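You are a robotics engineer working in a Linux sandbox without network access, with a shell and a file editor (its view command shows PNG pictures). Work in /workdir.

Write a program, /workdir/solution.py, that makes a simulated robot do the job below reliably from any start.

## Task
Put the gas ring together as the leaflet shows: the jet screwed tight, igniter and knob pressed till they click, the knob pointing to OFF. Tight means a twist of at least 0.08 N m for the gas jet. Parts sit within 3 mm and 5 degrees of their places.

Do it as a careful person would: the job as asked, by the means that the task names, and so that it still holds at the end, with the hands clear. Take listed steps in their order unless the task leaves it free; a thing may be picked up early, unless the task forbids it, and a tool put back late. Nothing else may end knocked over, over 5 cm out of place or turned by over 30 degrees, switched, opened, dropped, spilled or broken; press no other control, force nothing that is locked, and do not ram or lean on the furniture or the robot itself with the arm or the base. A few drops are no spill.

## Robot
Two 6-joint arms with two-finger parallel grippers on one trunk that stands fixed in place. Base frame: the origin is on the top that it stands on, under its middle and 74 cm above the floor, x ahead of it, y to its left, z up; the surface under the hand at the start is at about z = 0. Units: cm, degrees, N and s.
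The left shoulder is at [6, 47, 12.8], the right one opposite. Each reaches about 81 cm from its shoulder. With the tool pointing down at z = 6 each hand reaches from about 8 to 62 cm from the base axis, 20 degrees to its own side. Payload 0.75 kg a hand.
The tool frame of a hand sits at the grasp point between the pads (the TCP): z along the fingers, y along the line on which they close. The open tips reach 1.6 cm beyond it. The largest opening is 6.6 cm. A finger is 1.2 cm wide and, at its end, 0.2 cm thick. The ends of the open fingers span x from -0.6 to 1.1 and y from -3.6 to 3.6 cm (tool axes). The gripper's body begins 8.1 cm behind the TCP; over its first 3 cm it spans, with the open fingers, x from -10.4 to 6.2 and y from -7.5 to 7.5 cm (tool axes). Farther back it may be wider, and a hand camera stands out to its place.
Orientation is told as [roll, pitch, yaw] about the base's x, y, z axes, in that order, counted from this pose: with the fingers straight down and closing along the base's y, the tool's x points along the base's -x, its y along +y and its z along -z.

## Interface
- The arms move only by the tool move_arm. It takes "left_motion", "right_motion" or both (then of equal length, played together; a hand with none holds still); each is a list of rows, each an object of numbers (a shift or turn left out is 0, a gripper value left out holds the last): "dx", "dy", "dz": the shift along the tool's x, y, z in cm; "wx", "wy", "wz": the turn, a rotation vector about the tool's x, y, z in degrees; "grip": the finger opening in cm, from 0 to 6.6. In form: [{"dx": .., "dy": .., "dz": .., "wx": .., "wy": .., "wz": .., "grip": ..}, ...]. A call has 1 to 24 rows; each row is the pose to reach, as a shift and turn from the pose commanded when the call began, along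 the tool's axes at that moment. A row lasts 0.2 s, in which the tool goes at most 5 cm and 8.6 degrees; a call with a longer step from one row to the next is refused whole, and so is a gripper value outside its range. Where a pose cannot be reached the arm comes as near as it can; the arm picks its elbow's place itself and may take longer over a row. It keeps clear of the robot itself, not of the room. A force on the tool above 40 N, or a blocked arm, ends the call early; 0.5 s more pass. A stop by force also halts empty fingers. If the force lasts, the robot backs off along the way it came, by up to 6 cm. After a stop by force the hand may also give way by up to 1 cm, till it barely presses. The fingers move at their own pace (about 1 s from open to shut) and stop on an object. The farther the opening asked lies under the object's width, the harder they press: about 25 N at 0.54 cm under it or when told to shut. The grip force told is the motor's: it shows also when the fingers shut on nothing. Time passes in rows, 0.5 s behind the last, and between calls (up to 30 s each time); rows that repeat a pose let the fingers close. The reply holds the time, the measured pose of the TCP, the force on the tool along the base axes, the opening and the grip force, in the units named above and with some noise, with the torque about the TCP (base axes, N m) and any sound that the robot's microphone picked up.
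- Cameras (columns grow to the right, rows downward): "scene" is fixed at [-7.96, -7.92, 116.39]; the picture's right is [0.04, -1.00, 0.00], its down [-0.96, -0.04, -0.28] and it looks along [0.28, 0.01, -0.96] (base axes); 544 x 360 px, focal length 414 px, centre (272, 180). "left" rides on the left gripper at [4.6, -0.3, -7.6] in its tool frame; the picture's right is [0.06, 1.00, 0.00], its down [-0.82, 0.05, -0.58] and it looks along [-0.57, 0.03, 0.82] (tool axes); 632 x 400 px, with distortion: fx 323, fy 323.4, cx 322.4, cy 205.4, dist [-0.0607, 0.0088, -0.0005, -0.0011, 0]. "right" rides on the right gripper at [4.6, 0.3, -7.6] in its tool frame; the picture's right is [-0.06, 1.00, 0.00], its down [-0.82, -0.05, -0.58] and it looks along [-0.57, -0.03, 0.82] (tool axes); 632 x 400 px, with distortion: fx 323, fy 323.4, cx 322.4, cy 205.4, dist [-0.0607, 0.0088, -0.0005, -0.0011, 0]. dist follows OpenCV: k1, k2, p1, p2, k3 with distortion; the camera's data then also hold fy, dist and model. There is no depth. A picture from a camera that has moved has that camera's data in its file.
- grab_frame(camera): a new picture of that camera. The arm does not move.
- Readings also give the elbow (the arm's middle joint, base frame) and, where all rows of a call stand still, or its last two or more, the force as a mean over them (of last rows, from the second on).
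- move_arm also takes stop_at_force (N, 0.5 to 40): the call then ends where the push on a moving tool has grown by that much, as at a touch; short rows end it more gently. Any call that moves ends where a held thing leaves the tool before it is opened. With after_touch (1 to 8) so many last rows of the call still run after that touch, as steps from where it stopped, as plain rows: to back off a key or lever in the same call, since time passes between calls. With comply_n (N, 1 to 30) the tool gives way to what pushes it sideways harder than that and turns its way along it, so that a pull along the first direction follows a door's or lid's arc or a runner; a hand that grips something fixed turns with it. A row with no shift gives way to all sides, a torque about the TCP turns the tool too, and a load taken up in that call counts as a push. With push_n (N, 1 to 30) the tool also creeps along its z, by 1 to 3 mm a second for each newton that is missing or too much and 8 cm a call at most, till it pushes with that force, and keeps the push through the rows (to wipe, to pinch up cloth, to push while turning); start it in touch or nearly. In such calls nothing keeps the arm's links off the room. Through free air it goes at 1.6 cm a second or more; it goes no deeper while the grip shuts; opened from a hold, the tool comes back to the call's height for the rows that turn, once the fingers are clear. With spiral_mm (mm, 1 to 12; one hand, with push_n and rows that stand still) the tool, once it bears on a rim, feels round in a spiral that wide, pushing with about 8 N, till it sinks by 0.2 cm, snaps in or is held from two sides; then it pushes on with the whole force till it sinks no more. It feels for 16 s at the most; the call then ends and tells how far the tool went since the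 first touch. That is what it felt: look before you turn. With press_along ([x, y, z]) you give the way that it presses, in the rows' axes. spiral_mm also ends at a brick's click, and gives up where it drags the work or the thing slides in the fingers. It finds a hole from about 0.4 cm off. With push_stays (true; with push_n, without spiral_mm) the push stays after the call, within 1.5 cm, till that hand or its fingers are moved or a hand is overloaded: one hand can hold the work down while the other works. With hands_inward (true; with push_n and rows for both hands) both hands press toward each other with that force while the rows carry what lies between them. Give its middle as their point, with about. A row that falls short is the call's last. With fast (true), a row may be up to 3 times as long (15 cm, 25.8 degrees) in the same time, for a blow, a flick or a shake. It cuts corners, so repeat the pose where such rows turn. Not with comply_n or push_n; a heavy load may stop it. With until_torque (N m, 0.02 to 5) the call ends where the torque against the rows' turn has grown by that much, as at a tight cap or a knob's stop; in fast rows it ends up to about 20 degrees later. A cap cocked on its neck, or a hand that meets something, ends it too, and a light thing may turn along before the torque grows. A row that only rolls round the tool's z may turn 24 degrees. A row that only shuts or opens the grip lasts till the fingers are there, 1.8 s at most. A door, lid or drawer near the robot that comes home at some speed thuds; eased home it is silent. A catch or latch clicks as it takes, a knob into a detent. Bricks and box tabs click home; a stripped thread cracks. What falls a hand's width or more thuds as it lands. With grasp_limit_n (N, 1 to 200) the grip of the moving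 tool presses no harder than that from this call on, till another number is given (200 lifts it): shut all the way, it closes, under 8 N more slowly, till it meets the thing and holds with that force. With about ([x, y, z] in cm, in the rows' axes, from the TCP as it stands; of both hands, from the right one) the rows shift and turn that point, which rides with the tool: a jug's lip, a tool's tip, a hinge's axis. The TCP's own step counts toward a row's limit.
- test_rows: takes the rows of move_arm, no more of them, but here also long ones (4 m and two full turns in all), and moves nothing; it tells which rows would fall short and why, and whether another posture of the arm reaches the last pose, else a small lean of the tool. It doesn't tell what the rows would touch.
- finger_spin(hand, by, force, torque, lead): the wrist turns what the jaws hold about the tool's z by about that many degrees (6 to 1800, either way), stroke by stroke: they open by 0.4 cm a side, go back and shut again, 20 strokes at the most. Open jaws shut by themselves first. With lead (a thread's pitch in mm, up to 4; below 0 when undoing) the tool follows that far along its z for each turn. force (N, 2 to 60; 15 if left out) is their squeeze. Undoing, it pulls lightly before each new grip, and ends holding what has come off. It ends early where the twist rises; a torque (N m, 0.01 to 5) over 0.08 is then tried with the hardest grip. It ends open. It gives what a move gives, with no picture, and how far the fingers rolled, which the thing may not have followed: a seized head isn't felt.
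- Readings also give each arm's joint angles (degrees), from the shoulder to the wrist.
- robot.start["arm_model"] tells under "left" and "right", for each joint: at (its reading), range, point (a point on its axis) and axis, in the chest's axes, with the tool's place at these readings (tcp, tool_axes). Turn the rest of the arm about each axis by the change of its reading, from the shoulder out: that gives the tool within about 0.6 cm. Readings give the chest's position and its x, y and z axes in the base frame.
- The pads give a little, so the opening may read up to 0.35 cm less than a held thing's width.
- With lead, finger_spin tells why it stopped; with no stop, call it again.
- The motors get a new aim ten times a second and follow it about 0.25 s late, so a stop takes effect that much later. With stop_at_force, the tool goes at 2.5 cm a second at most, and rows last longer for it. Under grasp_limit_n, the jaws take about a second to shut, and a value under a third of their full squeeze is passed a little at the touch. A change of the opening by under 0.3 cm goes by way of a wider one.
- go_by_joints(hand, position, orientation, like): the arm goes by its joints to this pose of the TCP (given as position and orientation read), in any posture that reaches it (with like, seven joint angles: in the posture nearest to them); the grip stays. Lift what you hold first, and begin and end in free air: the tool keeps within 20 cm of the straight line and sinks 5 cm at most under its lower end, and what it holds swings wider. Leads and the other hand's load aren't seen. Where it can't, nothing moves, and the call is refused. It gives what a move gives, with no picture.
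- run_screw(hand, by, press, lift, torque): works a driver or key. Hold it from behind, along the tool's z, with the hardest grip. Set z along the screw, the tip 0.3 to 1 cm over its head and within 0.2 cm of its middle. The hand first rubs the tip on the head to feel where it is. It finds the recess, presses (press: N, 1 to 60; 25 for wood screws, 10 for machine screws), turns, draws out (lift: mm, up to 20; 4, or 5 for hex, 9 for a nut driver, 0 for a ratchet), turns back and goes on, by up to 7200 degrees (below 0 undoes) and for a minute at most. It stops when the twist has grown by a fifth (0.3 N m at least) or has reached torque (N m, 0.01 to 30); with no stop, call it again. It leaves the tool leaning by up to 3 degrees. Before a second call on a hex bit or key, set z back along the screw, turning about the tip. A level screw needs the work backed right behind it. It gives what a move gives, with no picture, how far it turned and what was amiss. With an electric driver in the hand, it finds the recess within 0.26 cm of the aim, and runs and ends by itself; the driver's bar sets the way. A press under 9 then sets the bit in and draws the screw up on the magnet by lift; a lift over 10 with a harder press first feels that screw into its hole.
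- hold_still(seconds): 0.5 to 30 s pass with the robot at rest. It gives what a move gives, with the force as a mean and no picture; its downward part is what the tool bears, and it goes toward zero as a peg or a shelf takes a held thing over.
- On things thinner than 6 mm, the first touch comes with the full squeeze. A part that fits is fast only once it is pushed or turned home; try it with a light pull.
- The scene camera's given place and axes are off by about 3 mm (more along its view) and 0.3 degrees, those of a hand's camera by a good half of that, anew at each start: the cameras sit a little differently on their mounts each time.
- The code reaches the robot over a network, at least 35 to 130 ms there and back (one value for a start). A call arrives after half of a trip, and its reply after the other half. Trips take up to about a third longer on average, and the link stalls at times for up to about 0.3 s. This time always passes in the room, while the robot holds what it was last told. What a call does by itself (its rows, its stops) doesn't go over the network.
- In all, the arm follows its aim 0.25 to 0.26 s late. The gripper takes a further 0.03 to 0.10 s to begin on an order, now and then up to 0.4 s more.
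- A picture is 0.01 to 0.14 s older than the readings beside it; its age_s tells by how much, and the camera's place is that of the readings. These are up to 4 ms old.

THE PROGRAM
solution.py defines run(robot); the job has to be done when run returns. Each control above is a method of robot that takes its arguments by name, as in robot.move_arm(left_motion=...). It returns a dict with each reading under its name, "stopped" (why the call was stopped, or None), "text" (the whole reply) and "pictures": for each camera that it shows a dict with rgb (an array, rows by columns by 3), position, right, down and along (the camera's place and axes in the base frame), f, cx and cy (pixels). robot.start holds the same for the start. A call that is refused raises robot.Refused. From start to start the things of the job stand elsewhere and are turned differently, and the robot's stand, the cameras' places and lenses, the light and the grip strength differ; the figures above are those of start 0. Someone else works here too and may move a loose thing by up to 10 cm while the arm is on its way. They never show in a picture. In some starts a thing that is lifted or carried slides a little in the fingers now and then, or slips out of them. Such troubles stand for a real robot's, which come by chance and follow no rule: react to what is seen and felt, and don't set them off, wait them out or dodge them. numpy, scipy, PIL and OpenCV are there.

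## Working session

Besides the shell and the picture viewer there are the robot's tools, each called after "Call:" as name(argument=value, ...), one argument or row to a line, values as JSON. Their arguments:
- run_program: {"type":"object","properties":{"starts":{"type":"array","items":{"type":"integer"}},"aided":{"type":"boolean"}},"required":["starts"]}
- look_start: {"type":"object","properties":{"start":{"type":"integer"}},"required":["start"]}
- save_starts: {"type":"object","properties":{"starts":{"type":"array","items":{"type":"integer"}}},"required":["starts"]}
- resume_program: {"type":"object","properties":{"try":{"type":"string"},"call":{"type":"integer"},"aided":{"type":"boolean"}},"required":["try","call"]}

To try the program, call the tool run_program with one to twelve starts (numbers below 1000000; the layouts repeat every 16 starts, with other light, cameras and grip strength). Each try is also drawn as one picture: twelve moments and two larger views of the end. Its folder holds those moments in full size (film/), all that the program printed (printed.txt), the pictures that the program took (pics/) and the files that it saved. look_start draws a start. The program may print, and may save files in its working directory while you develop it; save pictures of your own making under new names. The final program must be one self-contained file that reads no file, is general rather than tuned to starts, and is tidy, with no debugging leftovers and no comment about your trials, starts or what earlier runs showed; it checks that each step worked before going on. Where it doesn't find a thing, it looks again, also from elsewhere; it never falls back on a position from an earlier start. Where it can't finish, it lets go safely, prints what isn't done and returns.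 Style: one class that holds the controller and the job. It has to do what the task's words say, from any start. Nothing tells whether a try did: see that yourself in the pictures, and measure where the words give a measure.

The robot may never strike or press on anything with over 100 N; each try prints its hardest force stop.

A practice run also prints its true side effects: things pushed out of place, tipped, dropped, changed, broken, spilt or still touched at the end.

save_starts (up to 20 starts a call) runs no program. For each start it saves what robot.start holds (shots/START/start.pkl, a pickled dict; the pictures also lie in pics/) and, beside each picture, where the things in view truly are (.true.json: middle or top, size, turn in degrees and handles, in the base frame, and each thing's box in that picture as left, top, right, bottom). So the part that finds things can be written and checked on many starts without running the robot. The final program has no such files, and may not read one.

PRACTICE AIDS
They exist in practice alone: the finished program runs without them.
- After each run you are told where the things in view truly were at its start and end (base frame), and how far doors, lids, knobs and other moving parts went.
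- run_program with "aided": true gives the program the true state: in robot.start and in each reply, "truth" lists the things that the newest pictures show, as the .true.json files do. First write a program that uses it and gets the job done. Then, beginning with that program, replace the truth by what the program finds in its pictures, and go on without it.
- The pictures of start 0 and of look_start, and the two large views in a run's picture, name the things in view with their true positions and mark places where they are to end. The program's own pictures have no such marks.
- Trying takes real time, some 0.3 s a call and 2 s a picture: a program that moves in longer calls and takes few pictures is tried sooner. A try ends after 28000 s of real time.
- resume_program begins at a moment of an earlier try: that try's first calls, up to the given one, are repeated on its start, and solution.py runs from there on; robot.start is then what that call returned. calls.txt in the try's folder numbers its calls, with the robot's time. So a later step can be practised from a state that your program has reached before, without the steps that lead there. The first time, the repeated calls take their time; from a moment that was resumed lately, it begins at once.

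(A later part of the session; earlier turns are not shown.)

View /workdir/v/a.png

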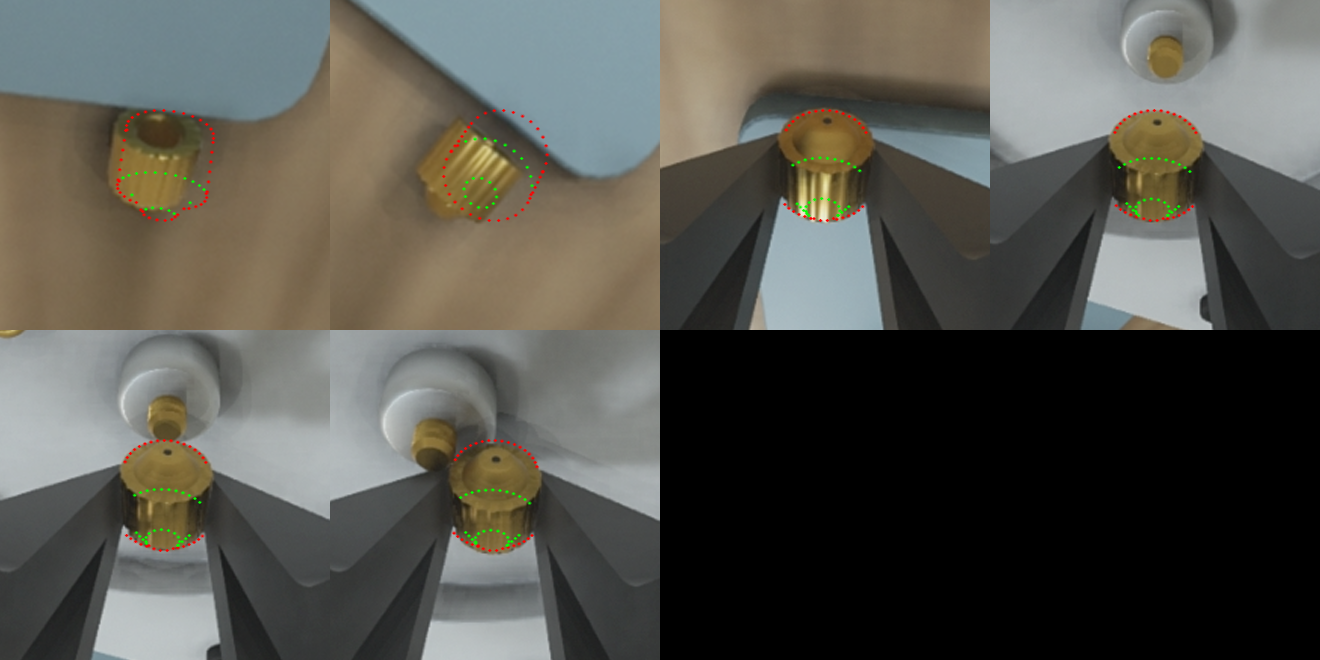

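```bash
cd /workdir && wc -l src/*.py
```

```text
   279 src/a_geom.py
    67 src/b_kin.py
   163 src/c_models.py
   116 src/d_vision.py
   100 src/d_world.py
   195 src/d_xfind.py
   277 src/e_ctrl.py
   215 src/f_plan.py
   122 src/g_see.py
   290 src/g_survey.py
   307 src/h_job.py
     4 src/z_run.py
  2135 total
```

```bash
cd /workdir && cat src/h_job.py
```

```text
    # ------------------------------------------------------------ taking and leaving parts

    def approach(self, name, plan, level=None):
        """Brings the open fingers round the part, and looks at it twice on the way.
        With level, the part is known to stand with these axes."""
        hand, T = plan.hand, self.places[name] @ plan.tool
        up = self.way_up(T)
        self.travel(hand, shifted(T, HOVER * up), plan.hold.opening)
        for height, distance, tries in ((1.9, 1.3, 3), (0, 0.4, 3)):
            view = self.look(hand)
            start = self.slid_to_fit(name, self.places[name], view, distance)[1]
            fit = self.refine(name, start, [view], (0.3, 0.3, 0.12, *[0.1 if level else 2] * 2, 3))
            if fit.quality < 0.4:
                raise Trouble("the %s is not where it was" % name)
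            self.places[name] = fit.T
            T = fit.T @ plan.tool
            if not self.glide(hand, shifted(T, height * up), 0.5 if height == 0 else 1.0) or self.tool(hand)[2, 3] > T[2, 3] + height + 0.45:
                raise Trouble("the %s hand met something on its way down" % hand)
            self.steer(hand, shifted(T, height * up), plan.hold.pad, 0.08, 0.12 if height == 0 else 0.4, tries)

    def shut_on(self, hand, grip):
        """Shuts the fingers. True if they stop at the width of this grip; else they open again."""
        if abs(self.set_grip(hand, 0) + 0.13 - grip.width) < 0.3 + 0.02 * grip.width:
            return True
        self.set_grip(hand, grip.opening)
        return False

    def pick(self, name, plan):
        """Grips the part, lifts it and sees how it sits in the fingers."""
        hand, grip = plan.hand, plan.hold
        self.tried.append((hand, (self.places[name] @ plan.tool)[:3, 1]))
        self.approach(name, plan)
        if not self.shut_on(hand, grip):
            raise Trouble("the fingers did not close on the %s" % name)
        origin = self.places.pop(name)
        in_tool = inverse(self.tool(hand)) @ origin
        in_tool[1, 3] -= apply(in_tool @ plan.tool, grip.pad)[1]
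        self.load[hand] = Record(name=name, hold=grip, in_tool=in_tool, origin=origin, base=None)
        self.handled.add(name)
        self.clicked.discard(name)
        if not self.glide(hand, shifted(self.tool(hand), 3 * EZ)):
            raise Trouble("the %s did not come up" % name)
        self.measure_load(hand, self.look(hand))

    def lower(self, hand, goal):
        """Goes down to the tool pose goal in short steps, with a lead for the elbow, which sticks.
        Returns how far above the goal the hand has come to rest."""
        def above():
            return self.tool(hand)[2, 3] - goal[2, 3]

        aim, unloaded = max(above() - 0.65, -0.15), self.force(hand)[2]
        going = self.glide(hand, nudged(shifted(goal, aim * EZ), 0.25 * jacobian(hand, self.joints(hand))[:, 2]), 0.3)
        while going and above() - aim < (0.3 if self.force(hand)[2] > unloaded + 3 else 0.5) and aim > -0.1:
            step = min(0.35, aim + 0.15)
            going, aim = self.push(hand, step), aim - step
        return above()

    def withdraw(self, hand, height=3.5):
        """Takes the hand up and off what lies between its fingers."""
        if self.command_known[hand]:
            self.glide(hand, shifted(self.tool(hand), height * self.way_up(self.tool(hand))))
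        else:
            self.push(hand, -height - 0.5, 1.0)
            self.relax(hand)

    def release(self, hand):
        if self.command_known[hand]:
            self.relax(hand)
        load, self.load[hand] = self.load[hand], None
        self.places[load.name] = self.tool(hand) @ load.in_tool
        self.set_grip(hand, min(load.hold.width + 0.8, WIDE))
        self.withdraw(hand)

    def bring(self, hand, goals, height):
        """Carries the held part to that height over the best of the goals. Returns the pose that it is to have there."""
        load = self.load[hand]
        ending = self.plan_ending(hand, load.name, inverse(load.in_tool), load.hold, goals)
        if ending is None:
            raise Trouble("the %s cannot be set down as it is held" % load.name)
        self.travel(hand, shifted(ending.pose @ inverse(load.in_tool), height * EZ))
        return ending.pose

    def set_down(self, hand, goals):
        """Sets the held part down in a free place."""
        load, place = self.load[hand], self.bring(hand, goals, 2.8)
        self.measure_load(hand, self.look(hand))
        goal = place @ inverse(load.in_tool)
        self.glide(hand, shifted(goal, 0.7 * EZ))
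        self.lower(hand, shifted(goal, -0.6 * EZ))
        self.release(hand)

    # ------------------------------------------------------------ fitting parts

    def seat(self, name):
        return self.base @ pose(PARTS[name].seat)

    def offset(self, name, T=None):
        """How far the part is from its seat: sideways, in height, in tilt and in turn."""
        off = inverse(self.seat(name)) @ (self.places[name] if T is None else T)
        turn = 0 if PARTS[name].round else min(abs(wrap(heading(off[:2, 0]) - turn)) for turn in PARTS[name].turns)
        return Record(aside=np.linalg.norm(apply(off, PARTS[name].middle)[:2]), above=off[2, 3], tilt=tilt_of(off), turn=turn)

    def levelled(self, name):
        """The pose of a part that sits in its seat, freed of the errors in height and tilt."""
        off = inverse(self.seat(name)) @ self.places[name]
        return self.seat(name) @ on_table((*apply(off, PARTS[name].middle)[:2], heading(off[:2, 0])))

    def in_place(self, name):
        off = self.offset(name)
        if name in CLICKING:
            return name in self.clicked and off.aside < 0.3 and off.above < 0.35 and off.turn < 3.5
        return off.aside < 0.22 and off.above < LOOSE.get(name, 0) + 0.22 and off.tilt < (6 if name == JET else 3.5) and off.turn < 3.2

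    def see_both(self, hand):
        """Measures the held part and the base in one picture. Returns the base's pose as it shows there;
        where the part has come to hide it, the base is taken to stand where it was last seen."""
        load, view = self.load[hand], self.look(hand)
        self.measure_load(hand, view)
        seen = self.measure_base(view)
        load.base = load.base if seen is None else seen
        if load.base is None and load.name != BOWL:
            raise Trouble("the base does not show")
        return self.base if load.base is None else load.base

    def line_up(self, hand, on_base):
        """Steers the held part to just above the mouth of its seat. Returns the tool's pose with the part at on_base."""
        load, entry = self.load[hand], PARTS[self.load[hand].name].entry
        for height, within in ((0.65, 0.08), *[(0.3, 0.05)] * 3):
            target = self.see_both(hand) @ on_base
            goal, miss = target @ inverse(load.in_tool), difference(self.tool(hand) @ load.in_tool, target)
            if miss[2] > entry + height + 0.6 or np.linalg.norm(miss[3:5]) > 1.5 or np.linalg.norm(miss[:2]) > 0.5:
                self.glide(hand, shifted(goal, (entry + height + 0.2) * EZ))
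            there = self.steer(hand, shifted(goal, (entry + height) * EZ), load.in_tool[:3, 3], within, 0.2)
            if there and height < 0.5 and np.linalg.norm(miss[:2]) < 0.3:
                break
        return goal

    def feel_for_seat(self, hand, force):
        """Lets the part, which bears on a rim, feel round for its way down."""
        down = -self.command[hand][2, :3]
        self.play(hand, [self.command[hand]] * 2, push_n=force, spiral_mm=4, press_along=down.tolist())

    def press_home(self, hand, on_base):
        """Lowers the held part into its seat. True if it has clicked there, or is seen to sit."""
        load = self.load[hand]
        name, goal = load.name, shifted(self.line_up(hand, on_base), LOOSE.get(load.name, 0) * EZ)
        self.heard = ""
        if self.lower(hand, goal) > PARTS[name].home and "snap" not in self.heard:
            if np.linalg.norm(difference(self.tool(hand) @ load.in_tool, goal @ load.in_tool)[:2]) > 0.55:
                return False
            self.feel_for_seat(hand, 5)
        if name in CLICKING:
            for _ in range(5):
                if "snap" in self.heard or self.tool(hand)[2, 3] > goal[2, 3] + 0.35 or not self.push(hand, 0.25):
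                    break
            if "snap" in self.heard:
                self.clicked.add(name)
            return name in self.clicked
        seen = self.see_both(hand)
        off = self.offset(name, self.base @ inverse(seen) @ self.tool(hand) @ load.in_tool)
        lowest = off.above - FOOT * np.radians(off.tilt) if name == SUPPORT and off.aside < 0.3 and off.tilt < 4 else off.above
        return off.aside < (0.35 if name == JET else 0.45) and lowest < LOOSE.get(name, 0) + PARTS[name].home + 0.03

    def insert(self, hand):
        """Carries the held part to the base and puts it into its seat."""
        name, entry = self.load[hand].name, PARTS[self.load[hand].name].entry
        aim = self.seat(name)
        if name in GUIDES:
            aim = shifted(aim, 0.5 * (self.places[GUIDES[name]] - aim)[:3, 3] * (1, 1, 0))
        on_base = inverse(self.base) @ self.bring(hand, [aim], entry + 2.3)
        for _ in range(3):
            if self.press_home(hand, on_base):
                self.release(hand)
                self.inspect(name, [self.look(hand)])
                if name == BOWL:
                    self.locate(name)
                return
            self.withdraw(hand, entry + 1.0)
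        raise Trouble("the %s does not go into its seat" % name)

    def carry(self, name):
        """Takes the part to its seat or, where one grip cannot do that, to a better place."""
        start, seat = self.grounded(name), self.seat(name)
        plan = self.plan_move(name, start, [seat], limit=8.5)
        detour = None if plan else self.plan_detour(name, start, seat)
        plan = plan or detour or self.plan_move(name, start, [seat], limit=18)
        if plan is None:
            raise Trouble("the %s cannot be gripped where it lies" % name)
        self.pick(name, plan)
        if detour:
            self.set_down(plan.hand, [plan.goal])
        else:
            self.insert(plan.hand)

    def twist_jet(self, hand, degrees, step, **options):
        """One stroke: the wrist winds back, the fingers centre and shut on the jet, turn and open.
        Returns how far they turned, and whether the torque stopped them."""
        if not self.command_known[hand]:
            self.relax(hand)
        self.roll(hand, SIDE[hand] * self.joints(hand)[5] - STROKE / 2, 23)
        T = self.tool(hand)
        self.steer(hand, shifted(T, apply(self.places[JET], SPINNING.point) - apply(T, SPINNING.pad)), SPINNING.pad, 0.1, 0.15, 3)
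        if not self.shut_on(hand, SPINNING):
            raise Trouble("the fingers did not close on the gas jet")
        before = self.joints(hand)[5]
        held = not self.roll(hand, degrees, step, **options)
        self.set_grip(hand, SPINNING.width + 1.0)
        return abs(self.joints(hand)[5] - before), held

    def screw_jet(self):
        """Turns the jet, which rests on its stub, until it withstands the twist in one fresh grip after another.
        A stop by torque swings the wrist back a little, so the last strokes have none. True if the jet is then seen to be down."""
        above = np.clip(self.offset(JET).above, 0, LOOSE[JET])
        self.places[JET] = shifted(self.seat(JET), above * EZ)
        plan = self.plan_move(JET, self.places[JET], [self.places[JET]], [SPINNING], 25)
        if plan is None:
            raise Trouble("no hand can stand over the gas jet")
        hand, firm, held, done = plan.hand, 0, False, 0.0
        self.approach(JET, plan, True)
        for _ in range(16):
            if held:
                degrees, held = self.twist_jet(hand, 24, 6, until_torque=TIGHT)
                firm = firm + 1 if held else 0
            else:
                degrees, held = self.twist_jet(hand, STROKE, 12, until_torque=0.06)
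            done += degrees
            self.places[JET] = shifted(self.seat(JET), max(above - LOOSE[JET] * done / THREAD, 0) * EZ)
            if firm >= (2 if done > 0.9 * THREAD else 4):
                break
        for _ in range(2):
            self.twist_jet(hand, 15, 7.5)
        self.withdraw(hand)
        self.inspect(JET, [self.look(hand)])
        return firm >= 2 and self.offset(JET).above < 0.2

    # ------------------------------------------------------------ the job

    def attempt(self, step, *arguments):
        """Runs a step. Returns its result, or None if it ran into trouble."""
        try:
            return step(*arguments)
        except (Trouble, self.robot.Refused) as trouble:
            self.trouble = str(trouble)
            return None

    def put_aside(self, hand):
        """Frees the hand: it puts what it holds back where it was, or in a spare place."""
        load = self.load[hand]
        self.attempt(self.withdraw, hand, 2.0)
        if self.load[hand] and not self.over_base(load.origin):
            self.attempt(self.set_down, hand, [load.origin])
        if self.load[hand]:
            turns = [turned(EZ, turn) for turn in range(0, 360, 360 if PARTS[load.name].round else 30)]
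            self.attempt(self.set_down, hand, [spot @ T for spot in itertools.islice(self.spare_places(load.name), 12) for T in turns])
        if self.load[hand]:
            self.attempt(self.relax, hand)
            self.attempt(self.lower, hand, shifted(self.tool(hand), -self.tool(hand)[2, 3] * EZ))
        if self.load[hand]:
            self.attempt(self.release, hand)

    def recover(self):
        for hand in HANDS:
            if self.load[hand]:
                self.put_aside(hand)
            elif self.gap(hand, [self.joints(hand)], self.carried(hand), self.obstacles()) < 1.2:
                self.attempt(self.withdraw, hand)
        if self.base_lost:
            self.attempt(self.find_base)

    def try_part(self, name):
        """One go at a step of the leaflet. True if the step is then done."""
        self.locate(name)
        if not self.in_place(name):
            self.carry(name)
        return self.in_place(name) and (name != JET or self.screw_jet())

    def assemble(self, name):
        self.tried, self.searches = [], 0
        for _ in range(10):
            if self.attempt(self.try_part, name):
                self.fitted.append(name)
                self.places[name] = self.levelled(name)
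                return True
            self.recover()
        return False

    def get_ready(self):
        self.find_base()
        self.calibrate()
        self.survey()
        return True

    def still_in_place(self, name):
        self.locate(name)
        return self.in_place(name)

    def run(self):
        if any(self.attempt(self.get_ready) for _ in range(3)) and all(self.assemble(name) for name in PARTS):
            for name in (COVER, SUPPORT):
                if not self.attempt(self.still_in_place, name):
                    self.fitted.remove(name)
                    self.assemble(name)
        for hand in HANDS:
            self.attempt(self.park, hand)
        undone = [name for name in PARTS if name not in self.fitted]
        print("Not fitted: %s (%s)." % (", ".join(undone), self.trouble) if undone else "The gas ring is put together.")
```

```bash
cd /workdir && cat src/e_ctrl.py src/b_kin.py
```

```text
class Trouble(Exception):
    """A step did not work out."""


class GasRingFitter:
    """Drives both arms and puts the gas ring together."""

    def __init__(self, robot):
        self.robot = robot
        self.reply = robot.start
        self.offsets = {hand: np.zeros(6) for hand in HANDS}
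        self.mount = dict(CAMERA_MOUNT)
        self.command = {hand: self.read_pose(hand) for hand in HANDS}
        self.command_known = dict.fromkeys(HANDS, False)
        self.pushed = {hand: np.zeros(6) for hand in HANDS}
        self.masks = {}
        self.lenses = {}
        self.heard = ""
        self.busy = None
        self.chance = np.random.default_rng(0)
        self.base = None
        self.base_lost = False
        self.wall = shoulder("left")[1] + 11
        self.boards = []
        self.places = {}
        self.load = dict.fromkeys(HANDS)
        self.fitted = []
        self.handled = set()
        self.clicked = set()
        self.tried = []
        self.searches = 0
        self.trouble = ""

    # ------------------------------------------------------------ readings

    def read_pose(self, hand):
        return pose(self.reply[hand + "_position"], tool_axes(self.reply[hand + "_orientation"]))

    def motor_angles(self, hand, read=None):
        q = joints_for(hand, self.read_pose(hand) if read is None else read)
        return np.delete(self.reply[hand + "_joint angles"], 2) if q is None else q

    def joints(self, hand):
        """The true joint angles: the motors' readings and their calibrated offsets."""
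        return self.motor_angles(hand) + self.offsets[hand]

    def tool(self, hand):
        return forward(hand, self.joints(hand))

    def width(self, hand):
        return float(self.reply[hand + "_width"])

    def force(self, hand):
        return np.array(self.reply[hand + "_contact_force"], float)

    def laden(self, hand):
        return self.load[hand] is not None and self.load[hand].name == SUPPORT

    def band(self, hand, q):
        return friction_band(hand, q, self.laden(hand))

    def note(self, reply):
        self.reply = reply
        self.heard += " ".join(line for line in reply["text"].lower().splitlines() if "heard" in line)
        for hand, load in self.load.items():
            if load and ("left the tool" in reply["text"] or self.width(hand) < 0.45 * load.hold.width):
                self.load[hand], self.places[load.name] = None, self.dropped(load.name, self.tool(hand) @ load.in_tool)
                self.lose_command(hand)
                raise Trouble("the %s slipped out of the fingers" % load.name)
        return reply

    # ------------------------------------------------------------ moving

    def play(self, hand, commands, grip=None, **options):
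        """Sends commanded poses as rows. True if the arm went through all of them."""
        start, rows = self.command[hand], []
        for T in commands:
            local = inverse(start) @ T
            rows.append(dict(zip(("dx", "dy", "dz", "wx", "wy", "wz"), map(float, np.r_[local[:3, 3], rotation_vector(local)]))))
            if grip is not None:
                rows[-1]["grip"] = float(grip)
        reply = self.note(self.robot.move_arm(**{hand + "_motion": rows}, **options))
        through = not reply["stopped"] and "out of reach" not in reply["text"]
        if through and not {"push_n", "comply_n"} & set(options):
            self.command[hand] = commands[-1]
        else:
            self.lose_command(hand)
        return through

    def lose_command(self, hand):
        self.command[hand] = self.read_pose(hand)
        self.command_known[hand] = False
        self.pushed[hand] = np.zeros(6)

    def relax(self, hand):
        """Sets the command to where it just bears the arm, so that the hand stays where it is and presses on nothing."""
        q = self.motor_angles(hand)
        T = forward(hand, q - self.band(hand, q)[0])
        self.pushed[hand] = np.zeros(6)
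        if self.command_known[hand] and np.linalg.norm(difference(T, self.command[hand]) / (4, 4, 4, 7, 7, 7)) < 1 and self.play(hand, [T]):
            return
        angles = Rotation.from_matrix(T[:3, :3] @ TOOL_DOWN).as_euler("xyz", degrees=True)
        self.note(self.robot.go_by_joints(hand=hand, position=T[:3, 3].tolist(), orientation=angles.tolist(),
                                          like=list(self.reply[hand + "_joint angles"])))
        self.command[hand], self.command_known[hand] = T, True

    def lead_for(self, hand, q, way):
        """How far each joint trails its command while it moves that way."""
        sag, half = self.band(hand, q)
        return sag - 0.85 * way * half

    def follow(self, hand, path, grip=None, step=3.5, **options):
        """Runs through true joint angles, with the commands led so that sag and friction cancel."""
        here = self.motor_angles(hand)
        commanded = joints_for(hand, self.command[hand])
        trail = np.zeros(6) if commanded is None else here - commanded
        aims, previous, way = [], here, self.pushed[hand].copy()
        sag = self.band(hand, here)[0]
        for q in path:
            q = q - self.offsets[hand]
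            reach = difference(forward(hand, q), forward(hand, previous))
            count = int(np.ceil(max(np.linalg.norm(reach[:3]) / step, np.abs(q - previous).max() / 7.5,
                                    np.linalg.norm(reach[3:]) / 7.5, 1e-6)))
            moves = np.abs(q - previous) > 0.03
            again = moves & (np.sign(q - previous) == way)
            way = np.where(moves, np.sign(q - previous), way)
            for between in np.linspace(previous, q, count + 1)[1:]:
                now = self.band(hand, between)[0]
                trail, sag = trail + now - sag, now
                lead = self.lead_for(hand, between, way)
                loaded = again & (way * (trail - lead) < 0) & (np.abs(q - here).max() < 2)
                trail = np.where(moves & ~loaded, lead, trail)
                aims.append(forward(hand, between - trail))
            previous = q
        commands = [self.command[hand]]
        for aim in aims:
            gap = difference(aim, commands[-1])
            count = int(np.ceil(max(np.linalg.norm(gap[:3]) / 4.8, np.linalg.norm(gap[3:]) / 8.3, 1e-6)))
            commands += [nudged(commands[-1], gap * (i + 1) / count) for i in range(count)]
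        for first in range(1, len(commands), 24):
            if not self.play(hand, commands[first:first + 24], grip, **options):
                return False
        self.pushed[hand] = way
        return True

    def line(self, hand, goal, start=None, spacing=1.0):
        """Joint angles along the straight line to a tool pose, or None where the arm cannot follow it."""
        start = self.tool(hand) if start is None else start
        gap = difference(goal, start)
        count = int(np.ceil(max(np.linalg.norm(gap[:3]) / spacing, np.linalg.norm(gap[3:]) / 5, 1e-6)))
        path = [joints_for(hand, nudged(start, gap * (i + 1) / count)) for i in range(count)]
        return None if any(q is None for q in path) else path

    def glide(self, hand, goal, spacing=1.0, **options):
        path = self.line(hand, goal, spacing=spacing)
        if path is None:
            raise Trouble("the %s arm does not reach" % hand)
        return self.follow(hand, path, **options)

    def creep(self, hand, step):
        """A small step of some joints. A joint that turns back may fall short, but does not overshoot.
        The friction of shoulder and elbow is less well known, so it is made up for only where they turn back."""
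        q, commanded = self.motor_angles(hand), joints_for(hand, self.command[hand])
        if commanded is None:
            raise Trouble("the %s arm is at the end of its reach" % hand)
        way = np.sign(step) * (np.abs(step) > 0.02)
        sag, half = self.band(hand, q)
        onward, afresh = commanded + step * np.abs(way), q + step - sag + 0.65 * way * half
        slack = (way * (afresh - onward) > 0) & ((way != self.pushed[hand]) | (np.arange(6) > 2))
        self.pushed[hand] = np.where(way == 0, self.pushed[hand], way)
        aim = np.where(slack, afresh, onward)
        count = int(np.ceil(max(np.abs(aim - commanded).max() / 1.5, 1)))
        return self.play(hand, [forward(hand, between) for between in np.linspace(commanded, aim, count + 1)[1:]])

    def steer(self, hand, goal, point, within=0.03, slack=0.15, tries=8):
        """Brings a point of the tool to where it lies with the tool at goal, within slack in height.
        The wrist has least friction, so it makes the sideways corrections. The shoulder alone sets the height,
        but the elbow lifts a heavy part. Gives up where these corrections tilt the hand."""
        start = self.tool(hand)
        for _ in range(tries):
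            q = self.joints(hand)
            miss = difference(goal @ pose(point), forward(hand, q) @ pose(point))
            if np.linalg.norm(miss[:2]) < within and abs(miss[2]) < slack and abs(miss[5]) < 0.4:
                return True
            if angle_between(start[:3, 2], forward(hand, q)[:3, 2]) > (1.5 if self.laden(hand) else 3):
                return False
            lifter = 2 if self.laden(hand) and miss[2] > 0 else 1
            joints, axes = ([lifter, 3, 4, 5], [0, 1, 2, 5]) if abs(miss[2]) > 0.7 * slack else ([3, 4, 5], [0, 1, 5])
            step = np.zeros(6)
            step[joints] = np.linalg.lstsq(jacobian(hand, q, point)[np.ix_(axes, joints)], miss[axes], rcond=1e-2)[0]
            if not self.creep(hand, step):
                raise Trouble("the %s hand met something" % hand)
        return np.linalg.norm(apply(goal, point)[:2] - apply(self.tool(hand), point)[:2]) < 3 * within

    def push(self, hand, depth, step=0.3, **options):
        """Moves the command straight down (up, if depth is below zero)."""
        count = int(np.ceil(abs(depth) / step))
        return self.play(hand, [shifted(self.command[hand], -depth * (i + 1) / count * EZ) for i in range(count)], **options)

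    def roll(self, hand, degrees, step, **options):
        """Turns the last joint alone; above zero, it turns a screw in."""
        count = int(np.ceil(max(abs(degrees) / step, 1)))
        return self.play(hand, [self.command[hand] @ turned(EZ, degrees * (i + 1) / count) for i in range(count)], **options)

    def set_grip(self, hand, opening, **options):
        self.play(hand, [self.command[hand]], opening, **options)
        return self.width(hand)

    # ------------------------------------------------------------ looking

    def grab(self, camera):
        return make_view(self.robot.grab_frame(camera=camera)["pictures"][camera])

    def look(self, hand):
        """A picture of that hand's camera, at its calibrated place, with the fingers masked."""
        view = self.grab(hand)
        view.hand, view.width, view.postures = hand, self.width(hand), {each: self.joints(each) for each in HANDS}
        view.angles = self.motor_angles(hand, view.T @ inverse(CAMERA_MOUNT[hand]))
        return self.place_view(view)

    def place_view(self, view):
        view.tool = forward(view.hand, view.angles + self.offsets[view.hand])
        view.T = view.tool @ self.mount[view.hand]
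        key = (view.hand, round(view.width, 1))
        if key not in self.masks:
            height, width = view.free.shape
            rays = camera_rays(view, np.mgrid[0:height:2, 0:width:2][::-1].reshape(2, -1).T + 0.5)
            mount = self.mount[view.hand]
            clear = cast(finger_solids(key[1], True), mount[:3, 3], rays @ mount[:3, :3].T)[1] < 0
            clear = cv2.resize(clear.reshape((height + 1) // 2, -1).astype(np.float32), (width, height), interpolation=cv2.INTER_NEAREST)
            self.masks[key] = cv2.erode(clear, np.ones((3, 3), np.uint8))
        view.free, view.slopes = self.masks[key], {}
        view.grey = np.array(tones(4 * view.rgb[view.free < 0.5].mean(0)))
        if view.width > WIDE - 0.2:
            inner = cv2.erode(view.free, np.ones((31, 31), np.uint8), borderValue=0)
            self.lenses[view.hand] = Record(lens=view.lens, dist=view.dist, free=inner)
        return view

    # ------------------------------------------------------------ calibration

    def calibrate_mount(self, hand, views):
        """Where the camera sits on the hand, from the edges of the fingers."""
        sights = [(Record(**{**vars(view), "free": np.ones_like(view.free)}), finger_solids(view.width),
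                   lambda x: inverse(nudged(CAMERA_MOUNT[hand], x)), ()) for view in views]
        step, _, _ = fit_edges(sights, np.zeros(6), lambda x: x / [0.12, 0.12, 0.12, 0.17, 0.17, 0.17], (20, 12, 6, 3, 2), 5)
        self.mount[hand] = nudged(CAMERA_MOUNT[hand], step)
        self.masks = {}

    def see_base(self, view, guess):
        """The base's pose in the camera, with its covariance, or None."""
        seen = max((search_shift(view, BASE, turned(EZ, roll) @ inverse(view.T) @ guess, 60, 4, (), 10) for roll in (-6, -3, 0, 3, 6)),
                   key=lambda found: found[0])[1]
        step, covariance, (match,) = fit_edges([(view, BASE, lambda x: pose(x[:3], rotation(x[3:])) @ seen, ())],
                                               np.zeros(6), lambda x: x / (1, 1, 1, 3, 3, 3), (12, 8, 5, 3, 2, 2))
        if match.share < 0.6 or match.count < 60:
            return None
        return Record(hand=view.hand, angles=view.angles, seen=pose(step[:3], rotation(step[3:])) @ seen, covariance=covariance)

    def solve_offsets(self, sightings):
        """The joint offsets of both arms and the base's place that explain all sightings of the base best."""
        slack = np.diag(np.square([0.04, 0.04, 0.04, 0.12, 0.12, 0.12]))
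        scales = [np.linalg.inv(np.linalg.cholesky(s.covariance + slack)) for s in sightings]
        start = np.r_[np.zeros(12), self.base[:2, 3], heading(self.base[:2, 0])]
        spread = np.r_[np.tile([1.0, 0.5, 1.0, 2.5, 2.0, 3.5], 2), 1.0, 1.0, 1.0]

        def misses(x):
            out = [(x - start) / spread]
            for s, scale in zip(sightings, scales):
                camera = forward(s.hand, s.angles + (x[:6] if s.hand == "left" else x[6:12])) @ self.mount[s.hand]
                off = inverse(camera) @ on_table(x[12:]) @ inverse(s.seen)
                out.append(scale @ np.r_[off[:3, 3], rotation_vector(off)])
            return np.concatenate(out)

        x = least_squares(misses, start, loss="soft_l1", f_scale=2.0).x
        self.offsets, self.base = {"left": x[:6], "right": x[6:12]}, on_table(x[12:])


# ---------------------------------------------------------------- the arms

HANDS = ("left", "right")
SIDE = {"left": 1.0, "right": -1.0}
OTHER = {"left": "right", "right": "left"}
HOVER, CRUISE = 4.0, 7.5
WIDE = 6.6
PARKED, LOOKOUT = (35, 41, 22), (27, 10, 30)
# The hand's turn and lean, and the camera's distance, for the pictures of the base that calibrate an arm.
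CALIBRATION_VIEWS = ((0, 10, 26), (-50, 0, 22), (-100, 15, 24), (45, 20, 22), (-25, -10, 27), (-80, -15, 23), (75, 20, 21),
                     (-50, -30, 25), (-115, -20, 22), (-15, -35, 22), (110, 25, 22), (-75, 25, 28), (20, 0, 30))
UPPER_ARM, FOREARM, HAND_LENGTH = np.array([6.0, 0.0, 30.0]), 30.0, 19.97
JOINT_LOW = np.array([-175.0, -104, 2, -175, -105, -175])
JOINT_HIGH = np.array([175.0, 70, 178, 175, 126, 175])


def shoulder(hand):
    return np.array([6.0, 47.0 * SIDE[hand], 12.8])


def arm_frames(hand, q):
    """Frames of the upper arm, the forearm, the rolled forearm, the wrist and the tool at the six joint angles q."""
    s = -SIDE[hand]
    upper = pose(shoulder(hand)) @ turned(EZ, s * q[0]) @ turned(EY, q[1])
    fore = upper @ pose(UPPER_ARM) @ turned(EY, q[2])
    rolled = fore @ pose(FOREARM * EZ) @ turned(EZ, s * q[3])
    wrist = rolled @ turned(EY, q[4])
    return upper, fore, rolled, wrist, wrist @ turned(EZ, s * q[5]) @ pose(HAND_LENGTH * EZ)


def forward(hand, q):
    return arm_frames(hand, q)[-1]


def joints_for(hand, T):
    """Joint angles (elbow up, wrist not flipped) for a tool pose, or None beyond the arm's length."""
    s = -SIDE[hand]
    w = T[:3, 3] - HAND_LENGTH * T[:3, 2] - shoulder(hand)
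    upper, span = np.linalg.norm(UPPER_ARM), np.linalg.norm(w)
    if not 2 < span < upper + FOREARM - 0.05:
        return None
    crank = np.degrees(np.arctan2(UPPER_ARM[0], UPPER_ARM[2]))
    at_shoulder = np.degrees(np.arccos((span ** 2 + upper ** 2 - FOREARM ** 2) / (2 * span * upper)))
    bend = np.degrees(np.arccos((span ** 2 - upper ** 2 - FOREARM ** 2) / (2 * upper * FOREARM)))
    q1, q2, q3 = heading(w), heading([w[2], np.hypot(w[0], w[1])]) - at_shoulder - crank, bend + crank
    M = (rotation(q1 * EZ) @ rotation((q2 + q3) * EY)).T @ T[:3, :3]
    q5 = np.degrees(np.arccos(np.clip(M[2, 2], -1, 1)))
    return np.array([s * q1, q2, q3, s * heading(M[:2, 2]), q5, s * heading([-M[2, 0], M[2, 1]])])


def friction_band(hand, q, laden):
    """Middle and half width of the band in which each joint rests beside its command (degrees):
    gravity pulls it off, the more with a heavy part in the hand, and friction grows with that load."""
    upper, fore, rolled, wrist, tool = arm_frames(hand, q)
    outward, hang = np.cross(upper[:3, 1], EZ), np.cross(EZ, tool[:3, 2] - 0.25 * tool[:3, 0])
    elbow = 0.55 * fore[:3, 2] @ outward + 0.25 * tool[:3, 2] @ outward
    sag = np.array([0, 0.9 * np.sin(np.radians(q[1] + 11.3)) + 0.8 * elbow + 0.3 * laden, elbow + 0.7 * laden,
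                    -0.55 * SIDE[hand] * hang @ rolled[:3, 2], 0.55 * hang @ wrist[:3, 1], 0])
    return sag, np.array([0.18, 0.25, 0.2, 0.18, 0.17, 0.2]) + 0.5 * np.abs(sag)


def jacobian(hand, q, point=(0, 0, 0)):
    """The step (cm, degrees) of a point of the tool for one degree of each joint."""
    T = forward(hand, q) @ pose(point)
    return np.array([difference(forward(hand, q + d) @ pose(point), T) for d in 0.01 * np.eye(6)]).T / 0.01
```

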